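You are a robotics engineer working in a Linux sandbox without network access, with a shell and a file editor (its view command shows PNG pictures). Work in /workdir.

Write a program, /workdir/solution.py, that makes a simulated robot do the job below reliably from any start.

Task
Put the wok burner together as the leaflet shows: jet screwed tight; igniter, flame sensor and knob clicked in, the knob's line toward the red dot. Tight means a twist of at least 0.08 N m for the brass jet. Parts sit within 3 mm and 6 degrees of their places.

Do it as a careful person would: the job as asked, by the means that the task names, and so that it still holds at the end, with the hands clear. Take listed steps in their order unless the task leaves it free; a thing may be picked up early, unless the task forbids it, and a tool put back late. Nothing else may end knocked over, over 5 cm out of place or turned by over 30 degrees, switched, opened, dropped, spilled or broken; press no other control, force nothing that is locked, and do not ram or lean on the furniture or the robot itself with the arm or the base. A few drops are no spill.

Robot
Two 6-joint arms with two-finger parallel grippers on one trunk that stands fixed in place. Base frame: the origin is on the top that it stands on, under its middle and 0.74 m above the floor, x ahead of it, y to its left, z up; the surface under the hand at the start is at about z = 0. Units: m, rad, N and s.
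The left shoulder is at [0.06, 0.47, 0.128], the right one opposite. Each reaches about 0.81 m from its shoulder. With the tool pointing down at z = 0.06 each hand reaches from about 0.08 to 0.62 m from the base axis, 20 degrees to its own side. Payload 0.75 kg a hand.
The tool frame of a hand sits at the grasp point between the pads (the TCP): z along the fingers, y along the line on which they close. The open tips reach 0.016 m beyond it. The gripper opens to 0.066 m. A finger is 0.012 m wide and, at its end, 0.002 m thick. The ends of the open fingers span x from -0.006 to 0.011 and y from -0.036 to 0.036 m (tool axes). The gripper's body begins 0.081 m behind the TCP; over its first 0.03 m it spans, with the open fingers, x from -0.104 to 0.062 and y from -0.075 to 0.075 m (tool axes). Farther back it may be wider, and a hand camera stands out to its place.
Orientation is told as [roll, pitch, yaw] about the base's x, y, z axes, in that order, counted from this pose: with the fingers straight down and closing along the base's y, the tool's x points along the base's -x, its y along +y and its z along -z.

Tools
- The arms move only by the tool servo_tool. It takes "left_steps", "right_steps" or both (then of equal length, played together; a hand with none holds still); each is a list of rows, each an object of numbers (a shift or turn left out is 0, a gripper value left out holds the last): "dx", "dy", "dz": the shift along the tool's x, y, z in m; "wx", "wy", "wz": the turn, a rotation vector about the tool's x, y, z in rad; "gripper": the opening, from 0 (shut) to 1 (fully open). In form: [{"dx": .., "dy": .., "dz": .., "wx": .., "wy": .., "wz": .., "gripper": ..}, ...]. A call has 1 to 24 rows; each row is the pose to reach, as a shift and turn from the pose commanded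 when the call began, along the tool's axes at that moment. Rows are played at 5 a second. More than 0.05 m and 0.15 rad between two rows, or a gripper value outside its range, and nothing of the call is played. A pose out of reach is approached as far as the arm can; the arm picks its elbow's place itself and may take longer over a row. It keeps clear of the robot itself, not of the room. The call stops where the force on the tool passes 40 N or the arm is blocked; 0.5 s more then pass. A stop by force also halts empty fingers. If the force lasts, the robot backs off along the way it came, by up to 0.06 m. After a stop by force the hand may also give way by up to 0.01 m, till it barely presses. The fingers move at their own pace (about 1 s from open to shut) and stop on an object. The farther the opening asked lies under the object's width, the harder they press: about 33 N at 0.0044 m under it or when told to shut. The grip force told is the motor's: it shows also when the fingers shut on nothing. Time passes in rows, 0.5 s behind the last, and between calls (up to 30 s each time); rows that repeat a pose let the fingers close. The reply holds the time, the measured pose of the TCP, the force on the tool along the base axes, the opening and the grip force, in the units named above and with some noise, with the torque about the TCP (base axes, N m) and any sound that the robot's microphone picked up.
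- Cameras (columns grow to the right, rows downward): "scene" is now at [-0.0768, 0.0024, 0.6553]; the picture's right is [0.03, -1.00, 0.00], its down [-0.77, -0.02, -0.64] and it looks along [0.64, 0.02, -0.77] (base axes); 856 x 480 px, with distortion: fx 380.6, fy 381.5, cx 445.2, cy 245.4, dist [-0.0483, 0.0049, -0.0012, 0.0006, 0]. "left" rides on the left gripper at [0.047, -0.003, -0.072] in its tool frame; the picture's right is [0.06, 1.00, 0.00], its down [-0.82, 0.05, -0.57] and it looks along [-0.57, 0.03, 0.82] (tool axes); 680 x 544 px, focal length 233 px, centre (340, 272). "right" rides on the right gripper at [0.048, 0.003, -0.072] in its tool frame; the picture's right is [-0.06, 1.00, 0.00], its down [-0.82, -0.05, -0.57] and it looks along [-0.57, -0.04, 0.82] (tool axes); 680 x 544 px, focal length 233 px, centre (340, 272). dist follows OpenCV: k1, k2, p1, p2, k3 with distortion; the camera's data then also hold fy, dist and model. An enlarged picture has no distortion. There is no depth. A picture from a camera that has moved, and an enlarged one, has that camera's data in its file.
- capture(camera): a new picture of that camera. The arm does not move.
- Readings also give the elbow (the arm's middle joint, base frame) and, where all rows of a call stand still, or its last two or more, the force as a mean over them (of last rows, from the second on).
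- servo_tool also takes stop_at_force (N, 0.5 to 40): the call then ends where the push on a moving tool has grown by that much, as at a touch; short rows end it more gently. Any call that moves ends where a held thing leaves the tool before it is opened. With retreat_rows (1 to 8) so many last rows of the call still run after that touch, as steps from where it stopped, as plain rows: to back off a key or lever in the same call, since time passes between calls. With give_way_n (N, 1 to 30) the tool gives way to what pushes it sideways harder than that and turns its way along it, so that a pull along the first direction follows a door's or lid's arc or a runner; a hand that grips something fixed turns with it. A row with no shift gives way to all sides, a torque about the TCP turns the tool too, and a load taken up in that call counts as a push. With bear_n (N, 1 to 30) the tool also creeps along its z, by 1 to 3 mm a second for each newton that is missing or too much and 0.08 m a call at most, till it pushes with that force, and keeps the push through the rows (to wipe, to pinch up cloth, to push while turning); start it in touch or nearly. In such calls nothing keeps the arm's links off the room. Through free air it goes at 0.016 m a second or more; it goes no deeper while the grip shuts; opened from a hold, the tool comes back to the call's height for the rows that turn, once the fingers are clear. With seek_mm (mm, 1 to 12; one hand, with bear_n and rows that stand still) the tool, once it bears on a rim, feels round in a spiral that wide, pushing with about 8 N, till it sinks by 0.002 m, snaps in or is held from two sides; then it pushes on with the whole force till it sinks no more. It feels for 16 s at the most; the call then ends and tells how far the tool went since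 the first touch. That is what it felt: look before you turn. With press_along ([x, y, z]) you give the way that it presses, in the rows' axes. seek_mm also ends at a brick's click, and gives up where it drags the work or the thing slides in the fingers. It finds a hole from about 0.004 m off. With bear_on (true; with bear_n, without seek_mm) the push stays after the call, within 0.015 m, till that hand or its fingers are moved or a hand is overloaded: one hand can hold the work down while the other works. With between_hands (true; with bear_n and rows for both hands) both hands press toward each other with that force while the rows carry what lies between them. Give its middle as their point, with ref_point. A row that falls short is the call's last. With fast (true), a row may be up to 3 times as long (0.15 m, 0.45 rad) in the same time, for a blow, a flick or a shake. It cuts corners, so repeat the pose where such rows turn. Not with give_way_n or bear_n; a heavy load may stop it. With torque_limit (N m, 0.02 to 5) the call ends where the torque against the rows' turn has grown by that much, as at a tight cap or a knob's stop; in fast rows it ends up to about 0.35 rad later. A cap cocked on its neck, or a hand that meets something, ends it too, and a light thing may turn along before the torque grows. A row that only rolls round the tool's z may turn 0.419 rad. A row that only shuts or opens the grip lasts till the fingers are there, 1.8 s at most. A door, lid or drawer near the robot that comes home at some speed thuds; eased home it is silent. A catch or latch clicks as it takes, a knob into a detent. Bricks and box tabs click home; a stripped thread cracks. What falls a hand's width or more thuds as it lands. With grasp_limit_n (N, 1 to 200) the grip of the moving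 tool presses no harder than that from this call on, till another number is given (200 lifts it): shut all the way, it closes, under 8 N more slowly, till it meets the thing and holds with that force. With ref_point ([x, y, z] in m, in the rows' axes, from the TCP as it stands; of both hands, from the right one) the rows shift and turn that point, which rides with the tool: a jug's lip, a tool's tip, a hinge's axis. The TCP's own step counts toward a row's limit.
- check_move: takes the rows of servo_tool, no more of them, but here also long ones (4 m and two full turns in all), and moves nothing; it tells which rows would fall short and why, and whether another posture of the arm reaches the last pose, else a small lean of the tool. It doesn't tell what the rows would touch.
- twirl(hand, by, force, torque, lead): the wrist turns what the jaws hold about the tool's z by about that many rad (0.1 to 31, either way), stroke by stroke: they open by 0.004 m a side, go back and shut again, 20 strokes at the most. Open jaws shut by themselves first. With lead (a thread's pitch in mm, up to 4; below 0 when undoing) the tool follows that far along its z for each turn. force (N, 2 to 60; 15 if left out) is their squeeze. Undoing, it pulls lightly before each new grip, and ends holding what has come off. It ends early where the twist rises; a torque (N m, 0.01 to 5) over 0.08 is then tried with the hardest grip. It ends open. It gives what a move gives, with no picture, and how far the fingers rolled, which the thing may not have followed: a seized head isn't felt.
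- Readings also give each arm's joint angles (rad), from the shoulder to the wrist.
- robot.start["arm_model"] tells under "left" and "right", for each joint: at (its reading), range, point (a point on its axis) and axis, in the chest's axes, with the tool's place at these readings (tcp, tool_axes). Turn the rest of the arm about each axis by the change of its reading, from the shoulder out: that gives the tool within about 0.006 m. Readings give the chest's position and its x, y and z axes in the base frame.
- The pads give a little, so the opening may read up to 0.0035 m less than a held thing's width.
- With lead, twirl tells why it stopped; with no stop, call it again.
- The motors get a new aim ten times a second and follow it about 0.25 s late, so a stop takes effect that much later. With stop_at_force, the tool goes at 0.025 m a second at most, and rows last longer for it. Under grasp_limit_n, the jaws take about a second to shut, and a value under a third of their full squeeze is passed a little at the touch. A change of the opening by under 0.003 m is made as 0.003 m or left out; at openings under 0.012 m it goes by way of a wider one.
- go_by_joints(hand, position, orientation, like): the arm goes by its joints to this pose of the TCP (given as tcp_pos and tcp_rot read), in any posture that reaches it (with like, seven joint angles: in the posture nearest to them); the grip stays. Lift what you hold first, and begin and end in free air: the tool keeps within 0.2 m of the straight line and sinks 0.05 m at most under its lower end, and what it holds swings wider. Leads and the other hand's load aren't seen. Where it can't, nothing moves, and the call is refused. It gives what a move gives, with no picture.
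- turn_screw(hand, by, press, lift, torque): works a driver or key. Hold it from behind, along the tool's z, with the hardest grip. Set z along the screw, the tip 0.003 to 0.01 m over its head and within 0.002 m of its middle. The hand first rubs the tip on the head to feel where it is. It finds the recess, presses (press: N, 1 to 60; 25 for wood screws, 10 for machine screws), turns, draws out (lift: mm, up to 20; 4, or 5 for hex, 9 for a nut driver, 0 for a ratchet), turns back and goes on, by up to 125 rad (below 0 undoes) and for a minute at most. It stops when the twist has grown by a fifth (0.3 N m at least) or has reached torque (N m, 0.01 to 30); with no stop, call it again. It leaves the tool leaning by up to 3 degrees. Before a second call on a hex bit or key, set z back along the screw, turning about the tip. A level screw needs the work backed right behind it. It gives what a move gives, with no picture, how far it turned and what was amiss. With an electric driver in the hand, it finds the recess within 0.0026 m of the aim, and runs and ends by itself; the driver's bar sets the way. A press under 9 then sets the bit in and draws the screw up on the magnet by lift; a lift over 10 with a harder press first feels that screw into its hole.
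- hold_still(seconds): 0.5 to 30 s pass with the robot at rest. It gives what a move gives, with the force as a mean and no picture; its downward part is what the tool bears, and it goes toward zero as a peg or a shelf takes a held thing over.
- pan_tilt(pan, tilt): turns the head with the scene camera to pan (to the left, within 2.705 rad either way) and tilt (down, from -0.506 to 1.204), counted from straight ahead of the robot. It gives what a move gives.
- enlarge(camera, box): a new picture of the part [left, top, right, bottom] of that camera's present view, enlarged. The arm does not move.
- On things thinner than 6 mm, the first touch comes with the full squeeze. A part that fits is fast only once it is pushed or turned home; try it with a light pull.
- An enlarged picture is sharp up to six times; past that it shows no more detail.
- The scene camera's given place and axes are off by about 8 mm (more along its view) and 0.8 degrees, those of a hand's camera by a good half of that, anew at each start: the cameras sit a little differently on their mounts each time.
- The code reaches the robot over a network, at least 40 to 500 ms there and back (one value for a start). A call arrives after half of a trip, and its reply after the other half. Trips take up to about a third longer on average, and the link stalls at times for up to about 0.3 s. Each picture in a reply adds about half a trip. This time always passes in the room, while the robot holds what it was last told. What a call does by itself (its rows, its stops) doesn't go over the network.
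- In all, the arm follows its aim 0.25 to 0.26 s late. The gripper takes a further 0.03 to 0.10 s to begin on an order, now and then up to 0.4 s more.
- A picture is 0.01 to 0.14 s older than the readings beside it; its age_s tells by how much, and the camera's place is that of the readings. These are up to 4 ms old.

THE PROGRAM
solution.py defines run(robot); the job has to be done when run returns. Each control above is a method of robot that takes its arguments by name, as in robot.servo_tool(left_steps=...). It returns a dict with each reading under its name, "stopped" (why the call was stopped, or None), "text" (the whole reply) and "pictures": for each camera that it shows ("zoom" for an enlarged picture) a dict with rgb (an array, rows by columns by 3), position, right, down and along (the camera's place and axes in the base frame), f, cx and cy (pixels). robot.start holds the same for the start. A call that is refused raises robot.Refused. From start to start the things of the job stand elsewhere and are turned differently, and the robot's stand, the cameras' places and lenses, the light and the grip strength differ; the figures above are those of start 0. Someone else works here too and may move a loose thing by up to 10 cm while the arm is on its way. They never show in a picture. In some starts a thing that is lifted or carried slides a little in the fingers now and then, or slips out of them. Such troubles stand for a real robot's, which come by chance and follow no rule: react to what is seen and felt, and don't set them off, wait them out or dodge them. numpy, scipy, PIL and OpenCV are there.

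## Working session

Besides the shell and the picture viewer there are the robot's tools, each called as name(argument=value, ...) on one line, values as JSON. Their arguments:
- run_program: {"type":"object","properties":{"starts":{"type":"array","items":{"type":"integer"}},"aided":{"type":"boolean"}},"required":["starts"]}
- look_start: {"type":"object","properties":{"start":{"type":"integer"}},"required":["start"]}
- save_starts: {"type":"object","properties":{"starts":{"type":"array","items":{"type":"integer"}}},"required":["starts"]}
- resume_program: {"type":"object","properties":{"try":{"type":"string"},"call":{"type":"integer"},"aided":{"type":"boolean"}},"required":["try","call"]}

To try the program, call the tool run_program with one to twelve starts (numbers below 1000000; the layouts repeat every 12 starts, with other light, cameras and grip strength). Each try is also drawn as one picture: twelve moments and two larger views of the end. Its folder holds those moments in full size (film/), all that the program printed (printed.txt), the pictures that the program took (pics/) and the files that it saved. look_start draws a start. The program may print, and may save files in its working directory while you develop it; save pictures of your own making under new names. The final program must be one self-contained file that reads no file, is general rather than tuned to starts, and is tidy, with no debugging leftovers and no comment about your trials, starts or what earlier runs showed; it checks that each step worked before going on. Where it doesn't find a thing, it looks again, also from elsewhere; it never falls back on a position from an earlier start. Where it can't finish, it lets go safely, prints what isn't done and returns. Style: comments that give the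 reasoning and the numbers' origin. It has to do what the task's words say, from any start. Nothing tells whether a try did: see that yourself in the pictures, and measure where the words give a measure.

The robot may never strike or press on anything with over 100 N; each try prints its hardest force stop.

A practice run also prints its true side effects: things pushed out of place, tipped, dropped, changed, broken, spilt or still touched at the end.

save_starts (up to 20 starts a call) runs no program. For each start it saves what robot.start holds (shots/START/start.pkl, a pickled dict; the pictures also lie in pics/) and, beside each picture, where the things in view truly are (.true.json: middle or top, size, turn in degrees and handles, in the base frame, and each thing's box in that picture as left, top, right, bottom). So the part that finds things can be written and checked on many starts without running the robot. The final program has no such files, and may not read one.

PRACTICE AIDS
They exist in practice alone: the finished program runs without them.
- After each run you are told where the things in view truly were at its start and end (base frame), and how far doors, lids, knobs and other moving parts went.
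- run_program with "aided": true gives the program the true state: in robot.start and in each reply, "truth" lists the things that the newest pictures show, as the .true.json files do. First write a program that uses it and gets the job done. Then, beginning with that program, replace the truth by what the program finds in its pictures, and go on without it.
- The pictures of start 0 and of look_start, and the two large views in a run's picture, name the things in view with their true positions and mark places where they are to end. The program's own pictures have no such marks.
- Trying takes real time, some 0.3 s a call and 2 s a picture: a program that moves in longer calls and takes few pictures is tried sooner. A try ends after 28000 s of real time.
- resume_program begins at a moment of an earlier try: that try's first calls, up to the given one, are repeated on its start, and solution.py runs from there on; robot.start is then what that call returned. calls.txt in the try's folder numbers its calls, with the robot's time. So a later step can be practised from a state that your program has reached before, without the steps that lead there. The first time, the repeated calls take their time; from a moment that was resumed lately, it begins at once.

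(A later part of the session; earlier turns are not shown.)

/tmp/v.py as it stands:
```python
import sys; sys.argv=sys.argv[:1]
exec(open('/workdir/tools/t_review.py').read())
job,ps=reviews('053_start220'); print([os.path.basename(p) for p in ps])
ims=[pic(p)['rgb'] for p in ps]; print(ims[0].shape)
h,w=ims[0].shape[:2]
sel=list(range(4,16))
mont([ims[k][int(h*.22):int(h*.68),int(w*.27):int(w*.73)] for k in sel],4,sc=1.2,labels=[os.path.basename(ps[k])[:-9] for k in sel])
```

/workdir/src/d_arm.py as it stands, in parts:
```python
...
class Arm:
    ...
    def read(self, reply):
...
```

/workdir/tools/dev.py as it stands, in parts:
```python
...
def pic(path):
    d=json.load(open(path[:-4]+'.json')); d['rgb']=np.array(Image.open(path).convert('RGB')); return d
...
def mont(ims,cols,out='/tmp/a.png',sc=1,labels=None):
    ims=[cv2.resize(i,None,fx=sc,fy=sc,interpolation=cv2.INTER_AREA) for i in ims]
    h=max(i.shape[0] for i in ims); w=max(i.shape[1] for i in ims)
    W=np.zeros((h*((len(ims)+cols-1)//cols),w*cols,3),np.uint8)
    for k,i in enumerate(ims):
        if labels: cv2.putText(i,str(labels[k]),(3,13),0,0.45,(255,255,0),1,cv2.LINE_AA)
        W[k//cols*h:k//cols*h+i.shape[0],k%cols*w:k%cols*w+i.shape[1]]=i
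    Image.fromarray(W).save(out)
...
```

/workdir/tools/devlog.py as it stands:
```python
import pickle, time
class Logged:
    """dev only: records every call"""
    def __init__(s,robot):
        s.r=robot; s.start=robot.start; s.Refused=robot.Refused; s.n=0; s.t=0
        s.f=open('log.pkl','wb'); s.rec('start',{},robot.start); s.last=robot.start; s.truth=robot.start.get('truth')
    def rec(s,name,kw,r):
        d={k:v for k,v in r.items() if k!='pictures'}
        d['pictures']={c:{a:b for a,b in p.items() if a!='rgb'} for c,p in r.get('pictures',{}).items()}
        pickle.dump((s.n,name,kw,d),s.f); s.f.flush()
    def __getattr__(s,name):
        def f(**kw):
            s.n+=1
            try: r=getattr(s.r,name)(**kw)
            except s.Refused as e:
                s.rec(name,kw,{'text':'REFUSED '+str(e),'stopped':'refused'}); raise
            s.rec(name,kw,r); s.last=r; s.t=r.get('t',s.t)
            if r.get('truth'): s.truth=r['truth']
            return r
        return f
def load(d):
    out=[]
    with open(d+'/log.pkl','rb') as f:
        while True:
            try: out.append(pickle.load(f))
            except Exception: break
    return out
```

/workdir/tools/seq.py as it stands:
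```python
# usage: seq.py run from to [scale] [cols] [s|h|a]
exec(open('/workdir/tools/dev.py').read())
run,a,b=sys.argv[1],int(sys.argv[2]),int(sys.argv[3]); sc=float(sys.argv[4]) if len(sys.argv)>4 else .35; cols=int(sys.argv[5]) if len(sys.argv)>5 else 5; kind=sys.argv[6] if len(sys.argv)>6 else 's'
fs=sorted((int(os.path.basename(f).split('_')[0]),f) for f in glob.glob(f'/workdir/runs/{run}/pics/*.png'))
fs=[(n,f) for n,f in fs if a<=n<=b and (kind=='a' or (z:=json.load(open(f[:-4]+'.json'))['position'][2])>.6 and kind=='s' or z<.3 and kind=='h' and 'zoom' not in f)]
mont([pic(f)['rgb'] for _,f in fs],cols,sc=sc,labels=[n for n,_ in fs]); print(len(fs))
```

run_program(starts=[228,229,230,231,232,233,234,235,236,237,238,239])

```text
start 228: the program ran to its end; ended at 1060 s after 1096 calls; force stops 0; side effects: none; picture: runs/058_start228/film.png
truly, at the start (base frame, m): grey mixing tube middle [0.274, 0.262, 0.017], turned -40.0 degrees; grey burner head middle [0.428, 0.256, 0.016], turned -93.0 degrees; large brass flame ring middle [0.423, 0.433, 0.011], turned 141.0 degrees; black cover ring middle [0.249, 0.425, 0.01], turned 109.0 degrees; small brass crown middle [0.303, -0.154, 0.013], turned -93.0 degrees; black centre disc middle [0.299, -0.239, 0.011], turned -93.0 degrees; black pan support arm middle [0.433, -0.15, 0.043], turned -3.0 degrees; black pan support arm middle [0.431, -0.21, 0.043], turned -3.0 degrees; black pan support arm middle [0.428, -0.27, 0.043], turned -3.0 degrees; black pan support arm middle [0.425, -0.33, 0.043], turned -3.0 degrees; green bezel middle [0.3, -0.329, 0.015], turned -93.0 degrees; brass jet middle [0.201, -0.178, 0.013], turned -89.0 degrees; white igniter middle [0.247,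 -0.155, 0.01], turned -96.0 degrees; copper flame sensor middle [0.18, -0.39, 0.002], turned -96.0 degrees; black control knob middle [0.135, -0.27, 0.003], turned 133.0 degrees; steel burner base middle [0.347, 0.044, 0.036], turned -93.0 degrees
truly, at the end (base frame, m): grey mixing tube middle [0.359, 0.044, 0.062], turned -76.0 degrees; grey burner head middle [0.36, 0.044, 0.08], turned -92.0 degrees; large brass flame ring middle [0.36, 0.044, 0.088], turned 171.0 degrees; black cover ring middle [0.36, 0.043, 0.094], turned 74.0 degrees; small brass crown middle [0.359, 0.044, 0.09], turned 162.0 degrees; black centre disc middle [0.359, 0.044, 0.099], turned -83.0 degrees; black pan support arm middle [0.298, -0.012, 0.088], turned -138.0 degrees; black pan support arm middle [0.415, -0.017, 0.088], turned -48.0 degrees; black pan support arm middle [0.421, 0.1, 0.088], turned 42.0 degrees; black pan support arm middle [0.304, 0.105, 0.088], turned 132.0 degrees; green bezel middle [0.245, 0.049, 0.052], turned -132.0 degrees; white igniter middle [0.363, 0.113, 0.072], turned 36.0 degrees; copper flame sensor middle [0.356, -0.025, 0.072], turned -23.0 degrees; black control knob middle [0.245, 0.049, 0.066], turned -92.0 degrees
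the crown has slipped out of the right hand; trying again
the centre disc has slipped out of the right hand; trying again
the pan support has slipped out of the right hand; trying again
The wok burner is put together.

start 229: the program ran to its end; ended at 996 s after 975 calls; force stops 0; side effects: none; picture: runs/058_start229/film.png
truly, at the start (base frame, m): grey mixing tube middle [0.161, 0.212, 0.016], turned 65.0 degrees; grey burner head middle [0.421, 0.197, 0.02], turned -88.0 degrees; large brass flame ring middle [0.371, 0.375, 0.014], turned 107.0 degrees; black cover ring middle [0.222, 0.336, 0.014], turned 82.0 degrees; small brass crown middle [0.334, -0.199, 0.017], turned 172.0 degrees; black centre disc middle [0.371, -0.3, 0.015], turned 41.0 degrees; black pan support arm middle [0.462, -0.207, 0.047], turned 2.0 degrees; black pan support arm middle [0.464, -0.267, 0.047], turned 2.0 degrees; black pan support arm middle [0.466, -0.327, 0.047], turned 2.0 degrees; black pan support arm middle [0.469, -0.387, 0.047], turned 2.0 degrees; green bezel middle [0.344, -0.397, 0.018], turned -88.0 degrees; brass jet middle [0.164, -0.091, 0.004], turned -74.0 degrees; white igniter middle [0.327, -0.443, 0.014], turned 12.0 degrees; copper flame sensor middle [0.18, -0.323, 0.002], turned 136.0 degrees; black control knob middle [0.268, -0.467, 0.014], turned 96.0 degrees; steel burner base middle [0.359, -0.021, 0.04], turned -88.0 degrees
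truly, at the end (base frame, m): grey mixing tube middle [0.372, -0.02, 0.066], turned -146.0 degrees; grey burner head middle [0.372, -0.021, 0.084], turned 31.0 degrees; large brass flame ring middle [0.372, -0.021, 0.091], turned -47.0 degrees; black cover ring middle [0.372, -0.022, 0.098], turned 127.0 degrees; small brass crown middle [0.372, -0.021, 0.094], turned -67.0 degrees; black centre disc middle [0.372, -0.021, 0.103], turned -133.0 degrees; black pan support arm middle [0.315, -0.082, 0.092], turned -133.0 degrees; black pan support arm middle [0.433, -0.077, 0.092], turned -43.0 degrees; black pan support arm middle [0.428, 0.041, 0.092], turned 47.0 degrees; black pan support arm middle [0.311, 0.036, 0.092], turned 137.0 degrees; green bezel middle [0.257, -0.025, 0.055], turned -70.0 degrees; white igniter middle [0.369, 0.049, 0.075], turned -50.0 degrees; copper flame sensor middle [0.374, -0.089, 0.075], turned -82.0 degrees; black control knob middle [0.257, -0.025, 0.07], turned -90.0 degrees
The wok burner is put together.

start 230: the program ran to its end; ended at 1383 s after 1293 calls; force stops 0; side effects: none; picture: runs/058_start230/film.png
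truly, at the start (base frame, m): grey mixing tube middle [0.267, 0.302, 0.022], turned 159.0 degrees; grey burner head middle [0.425, 0.302, 0.021], turned -89.0 degrees; large brass flame ring middle [0.489, 0.467, 0.015], turned -153.0 degrees; black cover ring middle [0.266, 0.454, 0.015], turned -52.0 degrees; small brass crown middle [0.329, -0.115, 0.018], turned -89.0 degrees; black centre disc middle [0.348, -0.189, 0.016], turned -51.0 degrees; black pan support arm middle [0.459, -0.102, 0.048], turned 1.0 degrees; black pan support arm middle [0.46, -0.162, 0.048], turned 1.0 degrees; black pan support arm middle [0.462, -0.222, 0.048], turned 1.0 degrees; black pan support arm middle [0.463, -0.282, 0.048], turned 1.0 degrees; green bezel middle [0.338, -0.29, 0.019], turned -89.0 degrees; brass jet middle [0.155, -0.137, 0.005], turned 17.0 degrees; white igniter middle [0.17, -0.135, 0.003], turned 0.0 degrees; copper flame sensor middle [0.175, -0.347, 0.003], turned 48.0 degrees; black control knob middle [0.206, -0.276, 0.02], turned 116.0 degrees; steel burner base middle [0.36, 0.086, 0.041], turned -89.0 degrees
truly, at the end (base frame, m): grey mixing tube middle [0.371, 0.087, 0.067], turned 120.0 degrees; grey burner head middle [0.371, 0.087, 0.085], turned -89.0 degrees; large brass flame ring middle [0.371, 0.087, 0.092], turned -120.0 degrees; black cover ring middle [0.371, 0.087, 0.099], turned -100.0 degrees; small brass crown middle [0.371, 0.087, 0.095], turned -21.0 degrees; black centre disc middle [0.371, 0.088, 0.104], turned -75.0 degrees; black pan support arm middle [0.315, 0.028, 0.092], turned -134.0 degrees; black pan support arm middle [0.431, 0.03, 0.093], turned -43.0 degrees; black pan support arm middle [0.428, 0.147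, 0.093], turned 46.0 degrees; black pan support arm middle [0.311, 0.145, 0.093], turned 136.0 degrees; green bezel middle [0.256, 0.085, 0.056], turned -30.0 degrees; white igniter middle [0.37, 0.156, 0.077], turned -98.0 degrees; copper flame sensor middle [0.373, 0.018, 0.077], turned -24.0 degrees; black control knob middle [0.256, 0.085, 0.071], turned -88.0 degrees
the flame sensor is not where it was seen; trying again
The wok burner is put together.

start 231: the program ran to its end; ended at 1135 s after 872 calls; force stops 0; side effects: none; picture: runs/058_start231/film.png
truly, at the start (base frame, m): grey mixing tube middle [0.125, 0.181, 0.005], turned -59.0 degrees; grey burner head middle [0.389, 0.187, 0.016], turned -161.0 degrees; large brass flame ring middle [0.373, 0.344, 0.011], turned -2.0 degrees; black cover ring middle [0.171, 0.301, 0.01], turned 17.0 degrees; small brass crown middle [0.52, -0.441, 0.013], turned 125.0 degrees; black centre disc middle [0.374, -0.334, 0.011], turned -151.0 degrees; black pan support arm middle [0.457, -0.207, 0.043], turned 5.0 degrees; black pan support arm middle [0.462, -0.267, 0.043], turned 5.0 degrees; black pan support arm middle [0.467, -0.327, 0.043], turned 5.0 degrees; black pan support arm middle [0.472, -0.387, 0.043], turned 5.0 degrees; green bezel middle [0.348, -0.403, 0.015], turned -85.0 degrees; brass jet middle [0.161, -0.27, 0.001], turned -174.0 degrees; white igniter middle [0.2, -0.22, 0.01], turned -46.0 degrees; copper flame sensor middle [0.304, -0.418, 0.012], turned -177.0 degrees; black control knob middle [0.273, -0.328, 0.015], turned -160.0 degrees; steel burner base middle [0.345, -0.026, 0.036], turned -85.0 degrees
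truly, at the end (base frame, m): grey mixing tube middle [0.357, -0.026, 0.062], turned 108.0 degrees; grey burner head middle [0.358, -0.026, 0.08], turned 34.0 degrees; large brass flame ring middle [0.358, -0.026, 0.088], turned 29.0 degrees; black cover ring middle [0.358, -0.026, 0.094], turned 159.0 degrees; small brass crown middle [0.358, -0.026, 0.09], turned 84.0 degrees; black centre disc middle [0.358, -0.025, 0.1], turned -117.0 degrees; black pan support arm middle [0.304, -0.089, 0.088], turned -130.0 degrees; black pan support arm middle [0.421, -0.078, 0.088], turned -40.0 degrees; black pan support arm middle [0.41, 0.038, 0.088], turned 50.0 degrees; black pan support arm middle [0.294, 0.028, 0.088], turned 140.0 degrees; green bezel middle [0.243, -0.035, 0.052], turned -60.0 degrees; brass jet middle [0.357, -0.025, 0.062], turned -81.0 degrees; white igniter middle [0.351, 0.043, 0.072], turned -53.0 degrees; copper flame sensor middle [0.363, -0.094, 0.072], turned -97.0 degrees; black control knob middle [0.243, -0.035, 0.066], turned -84.0 degrees
The wok burner is put together.

start 232: the program ran to its end; ended at 1171 s after 1175 calls; force stops 0; side effects: none; picture: runs/058_start232/film.png
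truly, at the start (base frame, m): grey mixing tube middle [0.252, 0.313, 0.022], turned 97.0 degrees; grey burner head middle [0.473, 0.225, 0.021], turned -97.0 degrees; large brass flame ring middle [0.59, 0.39, 0.014], turned 46.0 degrees; black cover ring middle [0.355, 0.432, 0.015], turned -103.0 degrees; small brass crown middle [0.3, -0.42, 0.013], turned 40.0 degrees; black centre disc middle [0.309, -0.259, 0.016], turned -97.0 degrees; black pan support arm middle [0.449, -0.18, 0.048], turned -7.0 degrees; black pan support arm middle [0.442, -0.24, 0.048], turned -7.0 degrees; black pan support arm middle [0.435, -0.299, 0.048], turned -7.0 degrees; black pan support arm middle [0.428, -0.359, 0.048], turned -7.0 degrees; green bezel middle [0.303, -0.349, 0.02], turned -97.0 degrees; brass jet middle [0.264, -0.214, 0.018], turned -154.0 degrees; white igniter middle [0.208, -0.139, 0.015], turned -3.0 degrees; copper flame sensor middle [0.186, -0.249, 0.015], turned 55.0 degrees; black control knob middle [0.139, -0.349, 0.008], turned 35.0 degrees; steel burner base middle [0.377, 0.02, 0.041], turned -97.0 degrees
truly, at the end (base frame, m): grey mixing tube middle [0.389, 0.019, 0.067], turned -82.0 degrees; grey burner head middle [0.389, 0.02, 0.085], turned -96.0 degrees; large brass flame ring middle [0.389, 0.02, 0.093], turned -35.0 degrees; black cover ring middle [0.389, 0.02, 0.099], turned 147.0 degrees; small brass crown middle [0.39, 0.02, 0.095], turned 162.0 degrees; black centre disc middle [0.389, 0.02, 0.104], turned -151.0 degrees; black pan support arm middle [0.323, -0.032, 0.093], turned -142.0 degrees; black pan support arm middle [0.44, -0.045, 0.093], turned -52.0 degrees; black pan support arm middle [0.454, 0.071, 0.093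], turned 38.0 degrees; black pan support arm middle [0.338, 0.085, 0.093], turned 129.0 degrees; green bezel middle [0.274, 0.034, 0.057], turned -51.0 degrees; white igniter middle [0.397, 0.088, 0.077], turned -91.0 degrees; copper flame sensor middle [0.381, -0.049, 0.077], turned -88.0 degrees; black control knob middle [0.275, 0.033, 0.071], turned -99.0 degrees
the pan support does not go in; trying again
The wok burner is put together.

start 233: the program ran to its end; ended at 1428 s after 1206 calls; force stops 0; side effects: none; picture: runs/058_start233/film.png
truly, at the start (base frame, m): grey mixing tube middle [0.237, 0.244, 0.023], turned 160.0 degrees; grey burner head middle [0.507, 0.25, 0.022], turned -84.0 degrees; large brass flame ring middle [0.456, 0.452, 0.017], turned -3.0 degrees; black cover ring middle [0.244, 0.378, 0.016], turned -12.0 degrees; small brass crown middle [0.336, -0.152, 0.019], turned -92.0 degrees; black centre disc middle [0.346, -0.259, 0.017], turned 132.0 degrees; black pan support arm middle [0.466, -0.148, 0.049], turned -2.0 degrees; black pan support arm middle [0.463, -0.208, 0.049], turned -2.0 degrees; black pan support arm middle [0.461, -0.268, 0.049], turned -2.0 degrees; black pan support arm middle [0.458, -0.328, 0.049], turned -2.0 degrees; green bezel middle [0.333, -0.327, 0.021], turned -92.0 degrees; brass jet middle [0.188, -0.072, 0.007], turned 153.0 degrees; white igniter middle [0.166, -0.148, 0.004], turned 30.0 degrees; copper flame sensor middle [0.183, -0.387, 0.004], turned -14.0 degrees; black control knob middle [0.144, -0.329, 0.009], turned 5.0 degrees; steel burner base middle [0.378, 0.046, 0.042], turned -92.0 degrees
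truly, at the end (base frame, m): grey mixing tube middle [0.391, 0.045, 0.068], turned -147.0 degrees; grey burner head middle [0.392, 0.044, 0.086], turned -91.0 degrees; large brass flame ring middle [0.391, 0.045, 0.094], turned -124.0 degrees; black cover ring middle [0.391, 0.045, 0.1], turned -21.0 degrees; small brass crown middle [0.392, 0.045, 0.096], turned -157.0 degrees; black centre disc middle [0.391, 0.045, 0.105], turned 59.0 degrees; black pan support arm middle [0.33, -0.011, 0.094], turned -138.0 degrees; black pan support arm middle [0.448, -0.016, 0.094], turned -47.0 degrees; black pan support arm middle [0.453, 0.101, 0.094], turned 43.0 degrees; black pan support arm middle [0.335, 0.106, 0.094], turned 132.0 degrees; green bezel middle [0.276, 0.049, 0.058], turned -32.0 degrees; white igniter middle [0.394, 0.114, 0.078], turned -100.0 degrees; copper flame sensor middle [0.388, -0.024, 0.078], turned -101.0 degrees; black control knob middle [0.276, 0.05, 0.072], turned -91.0 degrees
The wok burner is put together.

start 234: the program ran to its end; ended at 1548 s after 1164 calls; force stops 0; side effects: none; picture: runs/058_start234/film.png
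truly, at the start (base frame, m): grey mixing tube middle [0.143, 0.23, 0.013], turned 108.0 degrees; grey burner head middle [0.343, 0.323, 0.024], turned -1.0 degrees; large brass flame ring middle [0.508, 0.477, 0.018], turned -125.0 degrees; black cover ring middle [0.306, 0.531, 0.017], turned -164.0 degrees; small brass crown middle [0.328, -0.102, 0.021], turned -89.0 degrees; black centre disc middle [0.379, -0.17, 0.019], turned 30.0 degrees; black pan support arm middle [0.457, -0.09, 0.051], turned 1.0 degrees; black pan support arm middle [0.458, -0.15, 0.051], turned 1.0 degrees; black pan support arm middle [0.459, -0.21, 0.051], turned 1.0 degrees; black pan support arm middle [0.46, -0.27, 0.051], turned 1.0 degrees; green bezel middle [0.335, -0.277, 0.022], turned -89.0 degrees; brass jet middle [0.178, 0.012, 0.008], turned -158.0 degrees; white igniter middle [0.276, -0.177, 0.018], turned -70.0 degrees; copper flame sensor middle [0.18, -0.233, 0.006], turned 129.0 degrees; black control knob middle [0.156, -0.321, 0.011], turned -116.0 degrees; steel burner base middle [0.359, 0.098, 0.044], turned -89.0 degrees
truly, at the end (base frame, m): grey mixing tube middle [0.372, 0.099, 0.07], turned 155.0 degrees; grey burner head middle [0.372, 0.099, 0.088], turned -90.0 degrees; large brass flame ring middle [0.372, 0.099, 0.095], turned -143.0 degrees; black cover ring middle [0.372, 0.098, 0.102], turned 93.0 degrees; small brass crown middle [0.372, 0.1, 0.098], turned -129.0 degrees; black centre disc middle [0.372, 0.1, 0.107], turned 141.0 degrees; black pan support arm middle [0.314, 0.039, 0.096], turned -135.0 degrees; black pan support arm middle [0.431, 0.041, 0.096], turned -44.0 degrees; black pan support arm middle [0.429, 0.158,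 0.096], turned 46.0 degrees; black pan support arm middle [0.312, 0.156, 0.096], turned 136.0 degrees; green bezel middle [0.256, 0.097, 0.059], turned -133.0 degrees; white igniter middle [0.37, 0.168, 0.08], turned -112.0 degrees; copper flame sensor middle [0.373, 0.03, 0.08], turned -96.0 degrees; black control knob middle [0.257, 0.097, 0.074], turned -89.0 degrees; steel burner base middle [0.359, 0.098, 0.044], turned -89.0 degrees; dark slat middle [0.357, -0.707, 0.009], turned -87.0 degrees
The wok burner is put together.

start 235: the program ran to its end; ended at 1364 s after 1034 calls; force stops 0; side effects: none; picture: runs/058_start235/film.png
truly, at the start (base frame, m): grey mixing tube middle [0.174, 0.269, 0.012], turned -121.0 degrees; grey burner head middle [0.447, 0.259, 0.023], turned -96.0 degrees; large brass flame ring middle [0.475, 0.446, 0.017], turned 164.0 degrees; black cover ring middle [0.298, 0.418, 0.017], turned 139.0 degrees; small brass crown middle [0.352, -0.369, 0.02], turned 149.0 degrees; black centre disc middle [0.295, -0.168, 0.018], turned -172.0 degrees; black pan support arm middle [0.432, -0.147, 0.05], turned -6.0 degrees; black pan support arm middle [0.426, -0.206, 0.05], turned -6.0 degrees; black pan support arm middle [0.42, -0.266, 0.05], turned -6.0 degrees; black pan support arm middle [0.414, -0.326, 0.05], turned -6.0 degrees; green bezel middle [0.289, -0.319, 0.021], turned -96.0 degrees; brass jet middle [0.148, -0.121, 0.007], turned 115.0 degrees; white igniter middle [0.272, -0.229, 0.017], turned 5.0 degrees; copper flame sensor middle [0.174, -0.278, 0.017], turned 139.0 degrees; black control knob middle [0.134, -0.221, 0.01], turned 69.0 degrees; steel burner base middle [0.355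, 0.052, 0.043], turned -96.0 degrees
truly, at the end (base frame, m): grey mixing tube middle [0.367, 0.051, 0.069], turned 179.0 degrees; grey burner head middle [0.368, 0.051, 0.087], turned -95.0 degrees; large brass flame ring middle [0.368, 0.05, 0.094], turned -174.0 degrees; black cover ring middle [0.368, 0.05, 0.101], turned 104.0 degrees; small brass crown middle [0.367, 0.051, 0.097], turned 134.0 degrees; black centre disc middle [0.367, 0.051, 0.106], turned -171.0 degrees; black pan support arm middle [0.303, -0.002, 0.095], turned -140.0 degrees; black pan support arm middle [0.42, -0.014, 0.095], turned -51.0 degrees; black pan support arm middle [0.432, 0.103, 0.095], turned 40.0 degrees; black pan support arm middle [0.315, 0.115, 0.095], turned 130.0 degrees; green bezel middle [0.253, 0.062, 0.058], turned 99.0 degrees; white igniter middle [0.375, 0.119, 0.079], turned -106.0 degrees; copper flame sensor middle [0.361, -0.018, 0.079], turned -57.0 degrees; black control knob middle [0.253, 0.062, 0.073], turned -95.0 degrees
the jet is not where it was seen; trying again
the cover ring has left its seat
The wok burner is put together.

start 236: the program ran to its end; ended at 1244 s after 1097 calls; force stops 0; side effects: none; picture: runs/058_start236/film.png
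truly, at the start (base frame, m): grey mixing tube middle [0.143, 0.229, 0.009], turned 78.0 degrees; grey burner head middle [0.465, 0.279, 0.02], turned -6.0 degrees; large brass flame ring middle [0.528, 0.453, 0.013], turned 53.0 degrees; black cover ring middle [0.312, 0.399, 0.014], turned -65.0 degrees; small brass crown middle [0.333, -0.14, 0.017], turned -89.0 degrees; black centre disc middle [0.525, -0.379, 0.009], turned -67.0 degrees; black pan support arm middle [0.463, -0.128, 0.047], turned 1.0 degrees; black pan support arm middle [0.464, -0.188, 0.047], turned 1.0 degrees; black pan support arm middle [0.465, -0.248, 0.047], turned 1.0 degrees; black pan support arm middle [0.466, -0.308, 0.047], turned 1.0 degrees; green bezel middle [0.341, -0.315, 0.019], turned -89.0 degrees; brass jet middle [0.225, -0.184, 0.017], turned 39.0 degrees; white igniter middle [0.217, -0.121, 0.014], turned -41.0 degrees; copper flame sensor middle [0.157, -0.228, 0.002], turned 111.0 degrees; black control knob middle [0.178, -0.358, 0.007], turned -38.0 degrees; steel burner base middle [0.364, 0.06, 0.04], turned -89.0 degrees
truly, at the end (base frame, m): grey mixing tube middle [0.376, 0.061, 0.066], turned 122.0 degrees; grey burner head middle [0.376, 0.061, 0.084], turned -88.0 degrees; large brass flame ring middle [0.375, 0.061, 0.092], turned 11.0 degrees; black cover ring middle [0.376, 0.061, 0.098], turned -103.0 degrees; small brass crown middle [0.376, 0.061, 0.094], turned -149.0 degrees; black centre disc middle [0.376, 0.061, 0.103], turned 103.0 degrees; black pan support arm middle [0.318, 0.001, 0.092], turned -134.0 degrees; black pan support arm middle [0.436, 0.004, 0.092], turned -43.0 degrees; black pan support arm middle [0.433, 0.121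, 0.092], turned 46.0 degrees; black pan support arm middle [0.316, 0.119, 0.092], turned 136.0 degrees; green bezel middle [0.261, 0.059, 0.056], turned -41.0 degrees; white igniter middle [0.375, 0.13, 0.076], turned -100.0 degrees; copper flame sensor middle [0.377, -0.008, 0.076], turned -83.0 degrees; black control knob middle [0.261, 0.059, 0.07], turned -88.0 degrees
the centre disc has slipped out of the right hand; trying again
the centre disc is not to be seen at the right hand; trying again
The wok burner is put together.

start 237: the program ran to its end; ended at 935 s after 884 calls; force stops 0; side effects: none; picture: runs/058_start237/film.png
truly, at the start (base frame, m): grey mixing tube middle [0.245, 0.158, 0.02], turned -122.0 degrees; grey burner head middle [0.441, 0.2, 0.019], turned -86.0 degrees; large brass flame ring middle [0.512, 0.383, 0.013], turned -59.0 degrees; black cover ring middle [0.225, 0.392, 0.013], turned 140.0 degrees; small brass crown middle [0.597, -0.366, 0.011], turned -174.0 degrees; black centre disc middle [0.413, -0.281, 0.014], turned 68.0 degrees; black pan support arm middle [0.495, -0.202, 0.046], turned 4.0 degrees; black pan support arm middle [0.499, -0.262, 0.046], turned 4.0 degrees; black pan support arm middle [0.504, -0.322, 0.046], turned 4.0 degrees; black pan support arm middle [0.508, -0.382, 0.046], turned 4.0 degrees; green bezel middle [0.384, -0.396, 0.018], turned -86.0 degrees; brass jet middle [0.238, -0.226, 0.016], turned 97.0 degrees; white igniter middle [0.185, -0.2, 0.001], turned 27.0 degrees; copper flame sensor middle [0.2, -0.401, 0.001], turned -142.0 degrees; black control knob middle [0.278, -0.457, 0.018], turned -72.0 degrees; pot stand frame middle [0.332, -0.861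, 0.004], turned -86.0 degrees
truly, at the end (base frame, m): grey mixing tube middle [0.399, -0.019, 0.065], turned -55.0 degrees; grey burner head middle [0.4, -0.019, 0.083], turned -86.0 degrees; large brass flame ring middle [0.399, -0.019, 0.091], turned -100.0 degrees; black cover ring middle [0.399, -0.019, 0.097], turned -146.0 degrees; small brass crown middle [0.399, -0.019, 0.093], turned 168.0 degrees; black centre disc middle [0.399, -0.019, 0.102], turned 92.0 degrees; black pan support arm middle [0.345, -0.082, 0.091], turned -131.0 degrees; black pan support arm middle [0.462, -0.073, 0.091], turned -41.0 degrees; black pan support arm middle [0.453, 0.044, 0.091], turned 49.0 degrees; black pan support arm middle [0.336, 0.036, 0.091], turned 139.0 degrees; green bezel middle [0.284, -0.027, 0.055], turned -70.0 degrees; brass jet middle [0.399, -0.019, 0.065], turned 119.0 degrees; white igniter middle [0.394, 0.05, 0.075], turned -72.0 degrees; copper flame sensor middle [0.404, -0.088, 0.075], turned -45.0 degrees; black control knob middle [0.284, -0.027, 0.069], turned -85.0 degrees
The wok burner is put together.

start 238: the program ran to its end; ended at 1542 s after 1199 calls; force stops 0; side effects: none; picture: runs/058_start238/film.png
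truly, at the start (base frame, m): grey mixing tube middle [0.22, 0.256, 0.024], turned -13.0 degrees; grey burner head middle [0.449, 0.295, 0.023], turned -92.0 degrees; large brass flame ring middle [0.497, 0.463, 0.018], turned 180.0 degrees; black cover ring middle [0.336, 0.485, 0.017], turned 33.0 degrees; small brass crown middle [0.328, -0.116, 0.02], turned -92.0 degrees; black centre disc middle [0.366, -0.202, 0.018], turned 148.0 degrees; black pan support arm middle [0.458, -0.111, 0.05], turned -2.0 degrees; black pan support arm middle [0.456, -0.171, 0.05], turned -2.0 degrees; black pan support arm middle [0.454, -0.231, 0.05], turned -2.0 degrees; black pan support arm middle [0.451, -0.291, 0.05], turned -2.0 degrees; green bezel middle [0.326, -0.291, 0.022], turned -92.0 degrees; brass jet middle [0.16, -0.088, 0.008], turned -130.0 degrees; white igniter middle [0.179, -0.18, 0.005], turned -68.0 degrees; copper flame sensor middle [0.209, -0.363, 0.005], turned -47.0 degrees; black control knob middle [0.163, -0.311, 0.01], turned 105.0 degrees; steel burner base middle [0.37, 0.083, 0.043], turned -92.0 degrees
truly, at the end (base frame, m): grey mixing tube middle [0.383, 0.082, 0.069], turned -49.0 degrees; grey burner head middle [0.383, 0.082, 0.087], turned -92.0 degrees; large brass flame ring middle [0.383, 0.082, 0.095], turned -160.0 degrees; black cover ring middle [0.383, 0.082, 0.101], turned -24.0 degrees; small brass crown middle [0.383, 0.082, 0.097], turned -121.0 degrees; black centre disc middle [0.383, 0.082, 0.106], turned -104.0 degrees; black pan support arm middle [0.322, 0.026, 0.095], turned -137.0 degrees; black pan support arm middle [0.439, 0.021, 0.095], turned -47.0 degrees; black pan support arm middle [0.444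, 0.138, 0.095], turned 43.0 degrees; black pan support arm middle [0.326, 0.143, 0.095], turned 133.0 degrees; green bezel middle [0.268, 0.087, 0.059], turned -40.0 degrees; white igniter middle [0.385, 0.151, 0.079], turned 38.0 degrees; copper flame sensor middle [0.38, 0.013, 0.079], turned -80.0 degrees; black control knob middle [0.268, 0.087, 0.073], turned -93.0 degrees; steel burner base middle [0.37, 0.083, 0.043], turned -92.0 degrees
The wok burner is put together.

start 239: the program ran to its end; ended at 1038 s after 967 calls; force stops 0; side effects: none; picture: runs/058_start239/film.png
truly, at the start (base frame, m): grey mixing tube middle [0.268, 0.142, 0.018], turned -45.0 degrees; grey burner head middle [0.389, 0.184, 0.017], turned -165.0 degrees; large brass flame ring middle [0.417, 0.337, 0.012], turned 180.0 degrees; black cover ring middle [0.265, 0.359, 0.011], turned 96.0 degrees; small brass crown middle [0.326, -0.237, 0.014], turned -86.0 degrees; black centre disc middle [0.561, -0.435, 0.002], turned 59.0 degrees; black pan support arm middle [0.455, -0.218, 0.044], turned 4.0 degrees; black pan support arm middle [0.459, -0.278, 0.044], turned 4.0 degrees; black pan support arm middle [0.463, -0.338, 0.044], turned 4.0 degrees; black pan support arm middle [0.467, -0.398, 0.044], turned 4.0 degrees; green bezel middle [0.343, -0.411, 0.016], turned -86.0 degrees; brass jet middle [0.205, -0.309, 0.014], turned 73.0 degrees; white igniter middle [0.212, -0.233, 0.011], turned -43.0 degrees; copper flame sensor middle [0.154, -0.372, -0.001], turned -178.0 degrees; black control knob middle [0.232, -0.47, 0.016], turned -76.0 degrees; steel burner base middle [0.346, -0.035, 0.037], turned -86.0 degrees
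truly, at the end (base frame, m): grey mixing tube middle [0.359, -0.034, 0.063], turned 30.0 degrees; grey burner head middle [0.36, -0.035, 0.081], turned -86.0 degrees; large brass flame ring middle [0.359, -0.034, 0.089], turned -113.0 degrees; black cover ring middle [0.359, -0.035, 0.095], turned 110.0 degrees; small brass crown middle [0.359, -0.035, 0.091], turned -96.0 degrees; black centre disc middle [0.359, -0.035, 0.1], turned 89.0 degrees; black pan support arm middle [0.304, -0.097, 0.089], turned -132.0 degrees; black pan support arm middle [0.421, -0.088, 0.089], turned -41.0 degrees; black pan support arm middle [0.413, 0.029, 0.089], turned 48.0 degrees; black pan support arm middle [0.296, 0.02, 0.089], turned 139.0 degrees; green bezel middle [0.244, -0.042, 0.053], turned -58.0 degrees; brass jet middle [0.359, -0.034, 0.063], turned 115.0 degrees; white igniter middle [0.354, 0.035, 0.073], turned -61.0 degrees; copper flame sensor middle [0.364, -0.103, 0.073], turned -22.0 degrees; black control knob middle [0.244, -0.042, 0.067], turned -86.0 degrees
the flame ring is not where it was seen; trying again
The wok burner is put together.
```

```bash
cd /workdir; sed -i "s/053_start220/058_start235/; s/sel=list(range(4,16))/sel=list(range(4,min(16,len(ps))))/" /tmp/v.py && python3 /tmp/v.py
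```

```text
['211_zoom.png', '280_zoom.png', '353_zoom.png', '392_zoom.png', '436_zoom.png', '484_zoom.png', '523_zoom.png', '571_zoom.png', '622_zoom.png', '707_zoom.png', '780_zoom.png', '860_zoom.png', '912_zoom.png', '956_zoom.png', '1020_zoom.png', '1095_zoom.png']
(479, 856, 3)
```

View /tmp/a.png

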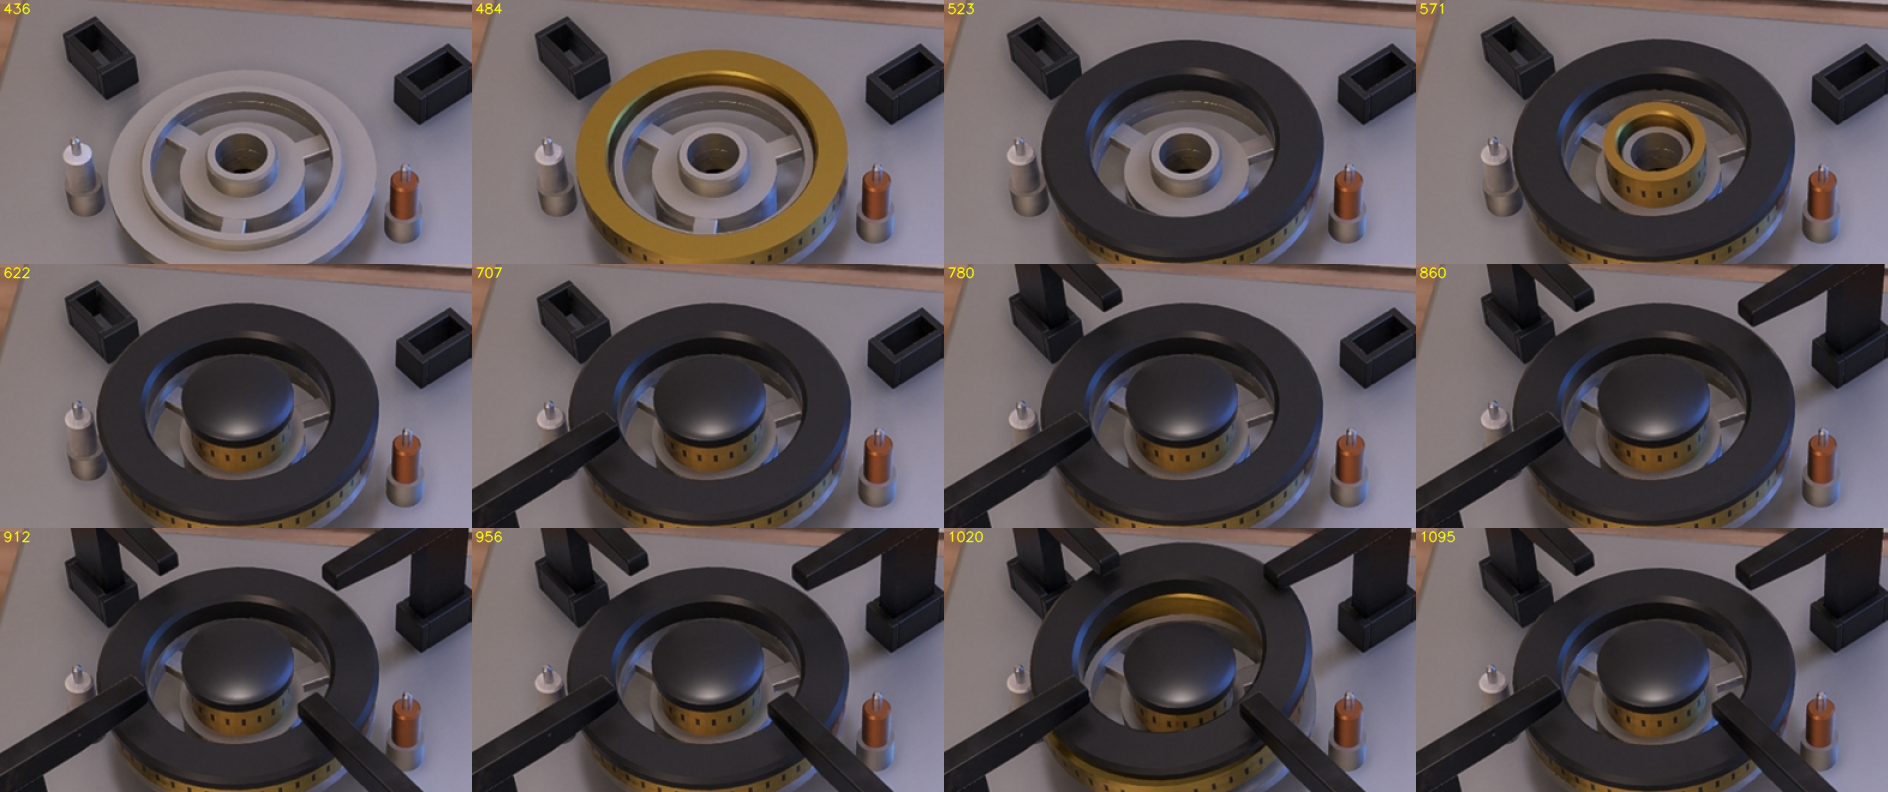

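View /workdir/runs/058_start235/film.png

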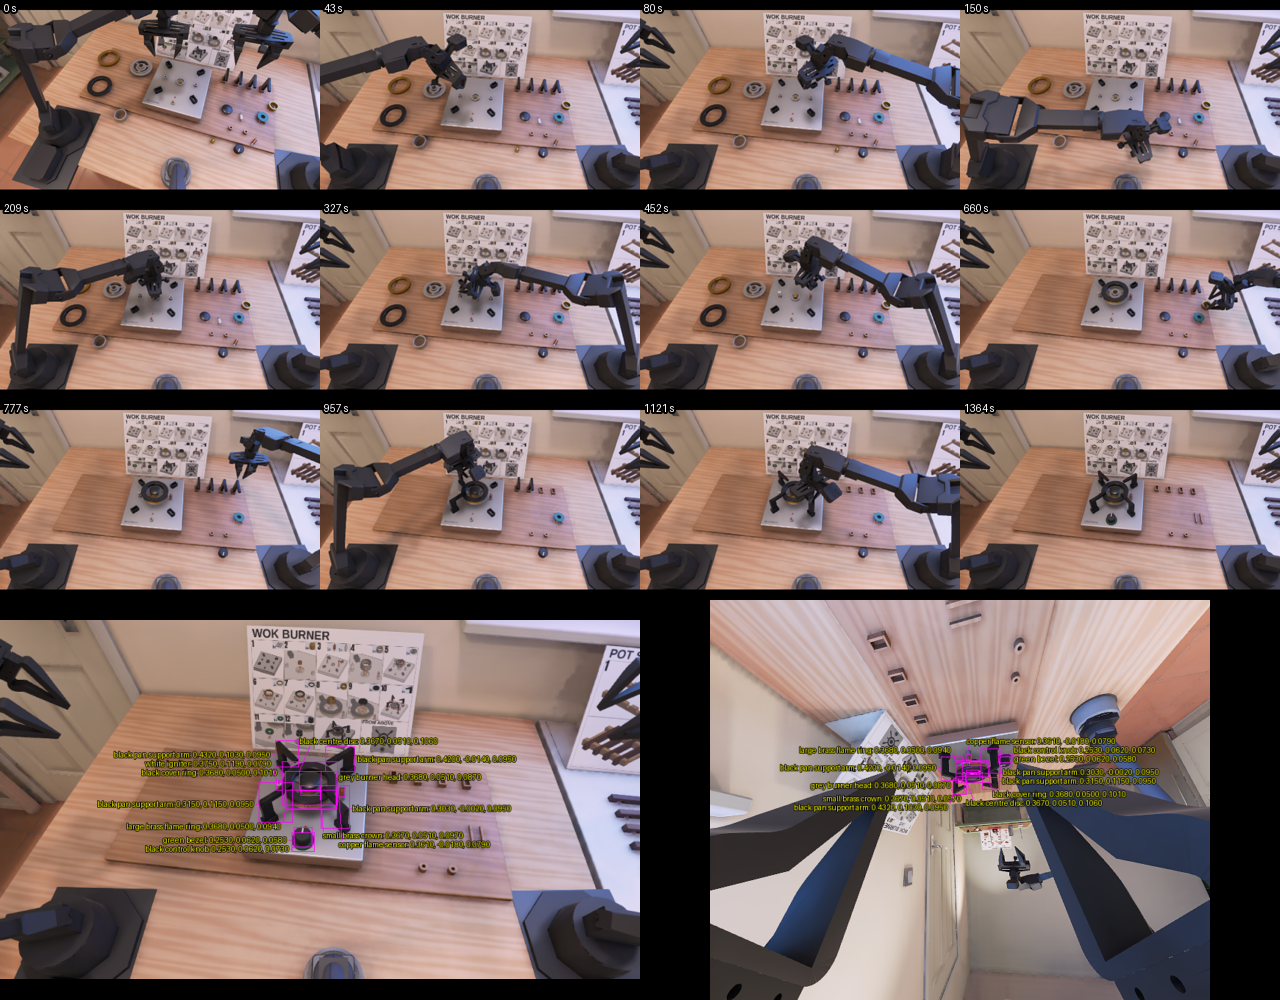

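```bash
cd /workdir; cmp solution.py bak/solution_058.py && echo same; python3 tools/seq.py 058_start235 956 1021 .42 4 s; grep -n "" runs/058_start235/calls.txt | sed -n '915,975p' | cut -d: -f2 | tr '\n' ';'; ls runs/058_start235/pics | grep png | awk -F_ '$1>=975 && $1<=1021' | sort -n | tr '\n' ' '
```

```text
same
14
915 1223.7 s capture;916 1224.1 s enlarge;917 1224.6 s enlarge;918 1225.3 s enlarge;919 1227.5 s go_by_joints;920 1228.8 s hold_still;921 1229.8 s go_by_joints;922 1231.1 s hold_still;923 1232.2 s go_by_joints;924 1233.5 s hold_still;925 1234.5 s go_by_joints;926 1235.8 s hold_still;927 1236.1 s capture;928 1236.6 s enlarge;929 1237.0 s enlarge;930 1237.7 s enlarge;931 1241.3 s servo_tool;932 1243.0 s servo_tool;933 1244.1 s go_by_joints;934 1245.4 s hold_still;935 1245.7 s capture;936 1246.2 s enlarge;937 1246.6 s enlarge;938 1247.3 s enlarge;939 1253.5 s servo_tool;940 1257.2 s servo_tool;941 1257.5 s capture;942 1257.9 s enlarge;943 1258.4 s enlarge;944 1259.1 s enlarge;945 1261.2 s go_by_joints;946 1262.5 s hold_still;947 1263.5 s go_by_joints;948 1264.8 s hold_still;949 1267.4 s servo_tool;950 1268.9 s servo_tool;951 1270.3 s servo_tool;952 1271.7 s servo_tool;953 1272.8 s go_by_joints;954 1274.1 s hold_still;955 1274.4 s capture;956 1274.8 s enlarge;957 1275.3 s enlarge;958 1276.1 s enlarge;959 1280.8 s servo_tool;960 1281.1 s enlarge;961 1282.9 s enlarge;962 1283.4 s enlarge;963 1283.9 s enlarge;964 1284.3 s enlarge;965 1284.8 s enlarge;966 1285.2 s enlarge;967 1289.4 s servo_tool;968 1289.7 s enlarge;969 1290.4 s capture;970 1290.8 s enlarge;971 1291.3 s enlarge;972 1292.4 s enlarge;973 1297.4 s servo_tool;974 1297.7 s enlarge;975 1299.2 s go_by_joints;975_zoom.png 976_zoom.png 977_zoom.png 986_right.png 987_zoom.png 988_zoom.png 989_zoom.png 995_right.png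 996_zoom.png 997_zoom.png 998_zoom.png 1001_left.png 1002_zoom.png 1003_zoom.png 1004_zoom.png 1015_left.png 1016_zoom.png 1017_zoom.png 1018_zoom.png 1020_zoom.png 1021_zoom.png 
```

View /tmp/a.png

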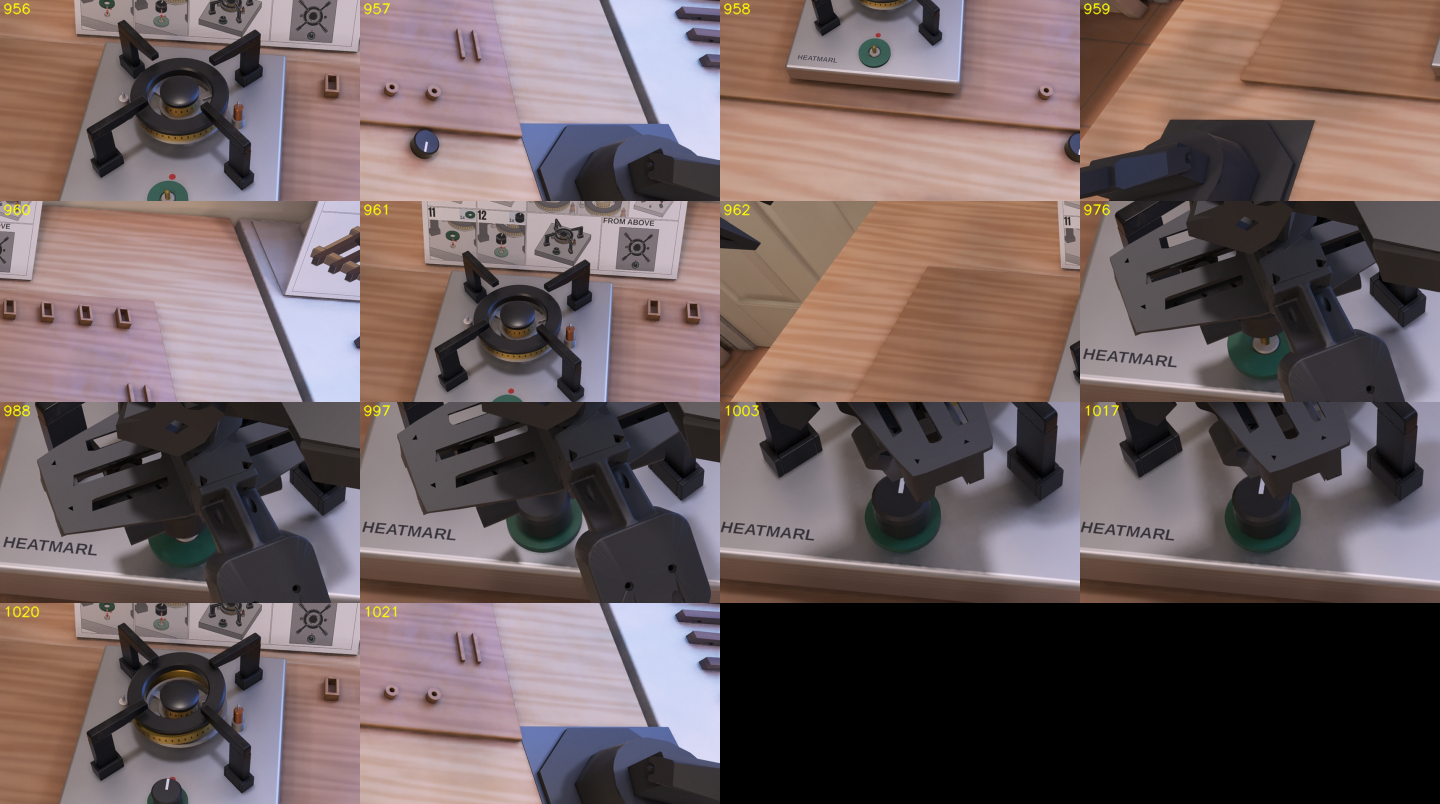

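```bash
cd /workdir && python3 - <<'E'
exec(open('/workdir/tools/dev.py').read())
ns=[977,989,998,1004,1018]
mont([pic(f'/workdir/runs/058_start235/pics/{n}_zoom.png')['rgb'] for n in ns]+[pic('/workdir/runs/058_start235/pics/1015_left.png')['rgb']],3,sc=.8,labels=ns+[1015])
E
```

```text
(no output)
```

View /tmp/a.png

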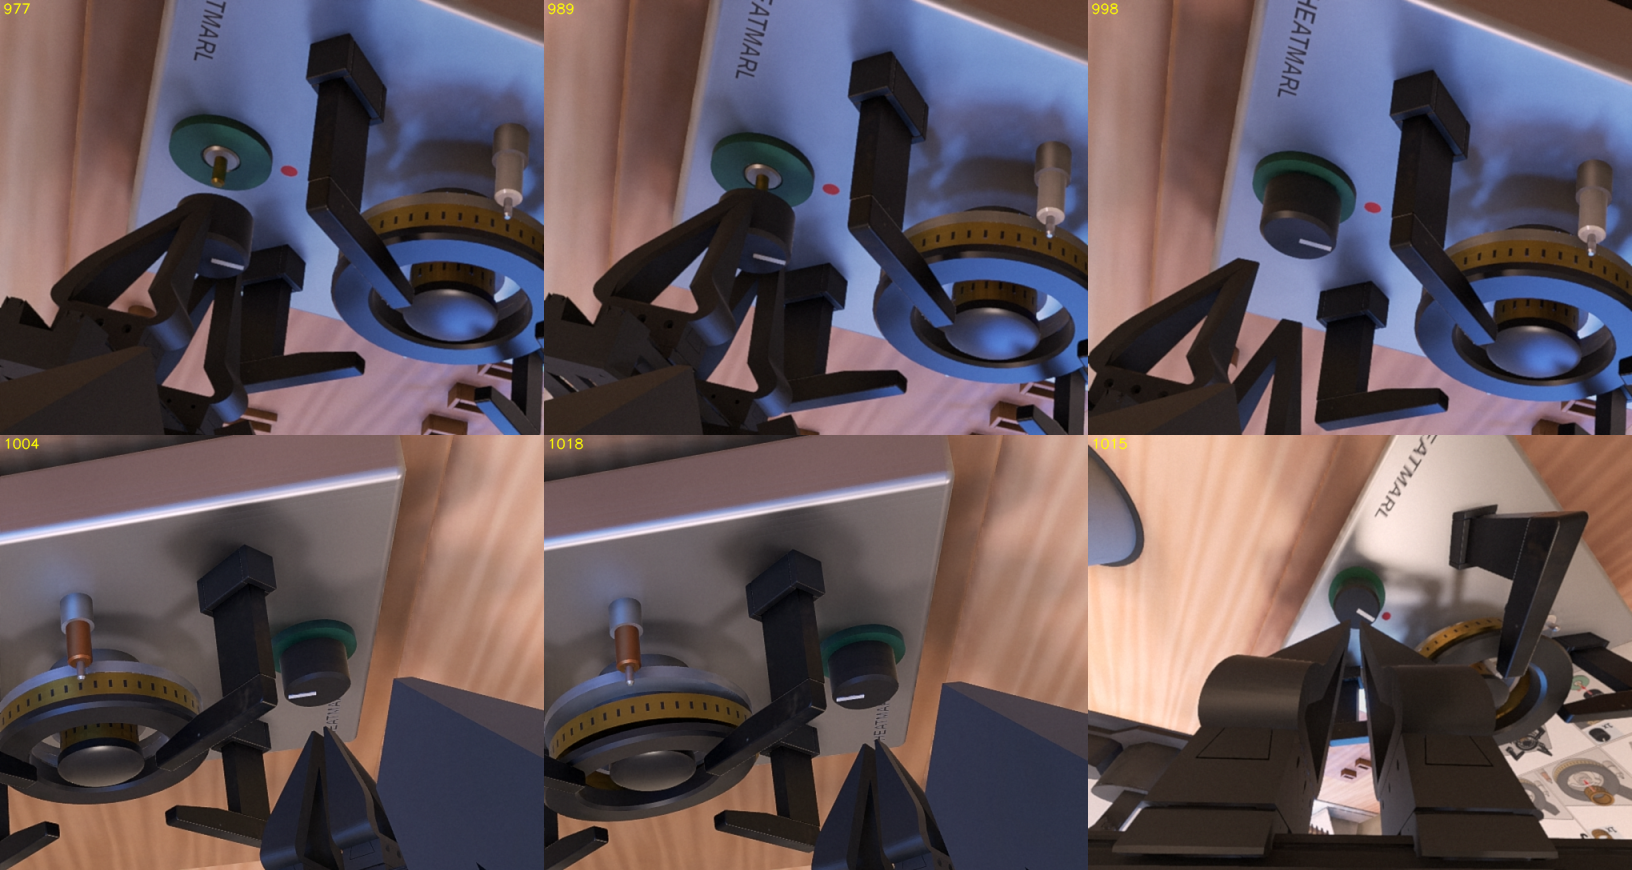

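save_starts(starts=[235])

```text
shots/235: start.pkl, pics/000_scene.true.json, pics/000_right.true.json, pics/000_left.true.json
```

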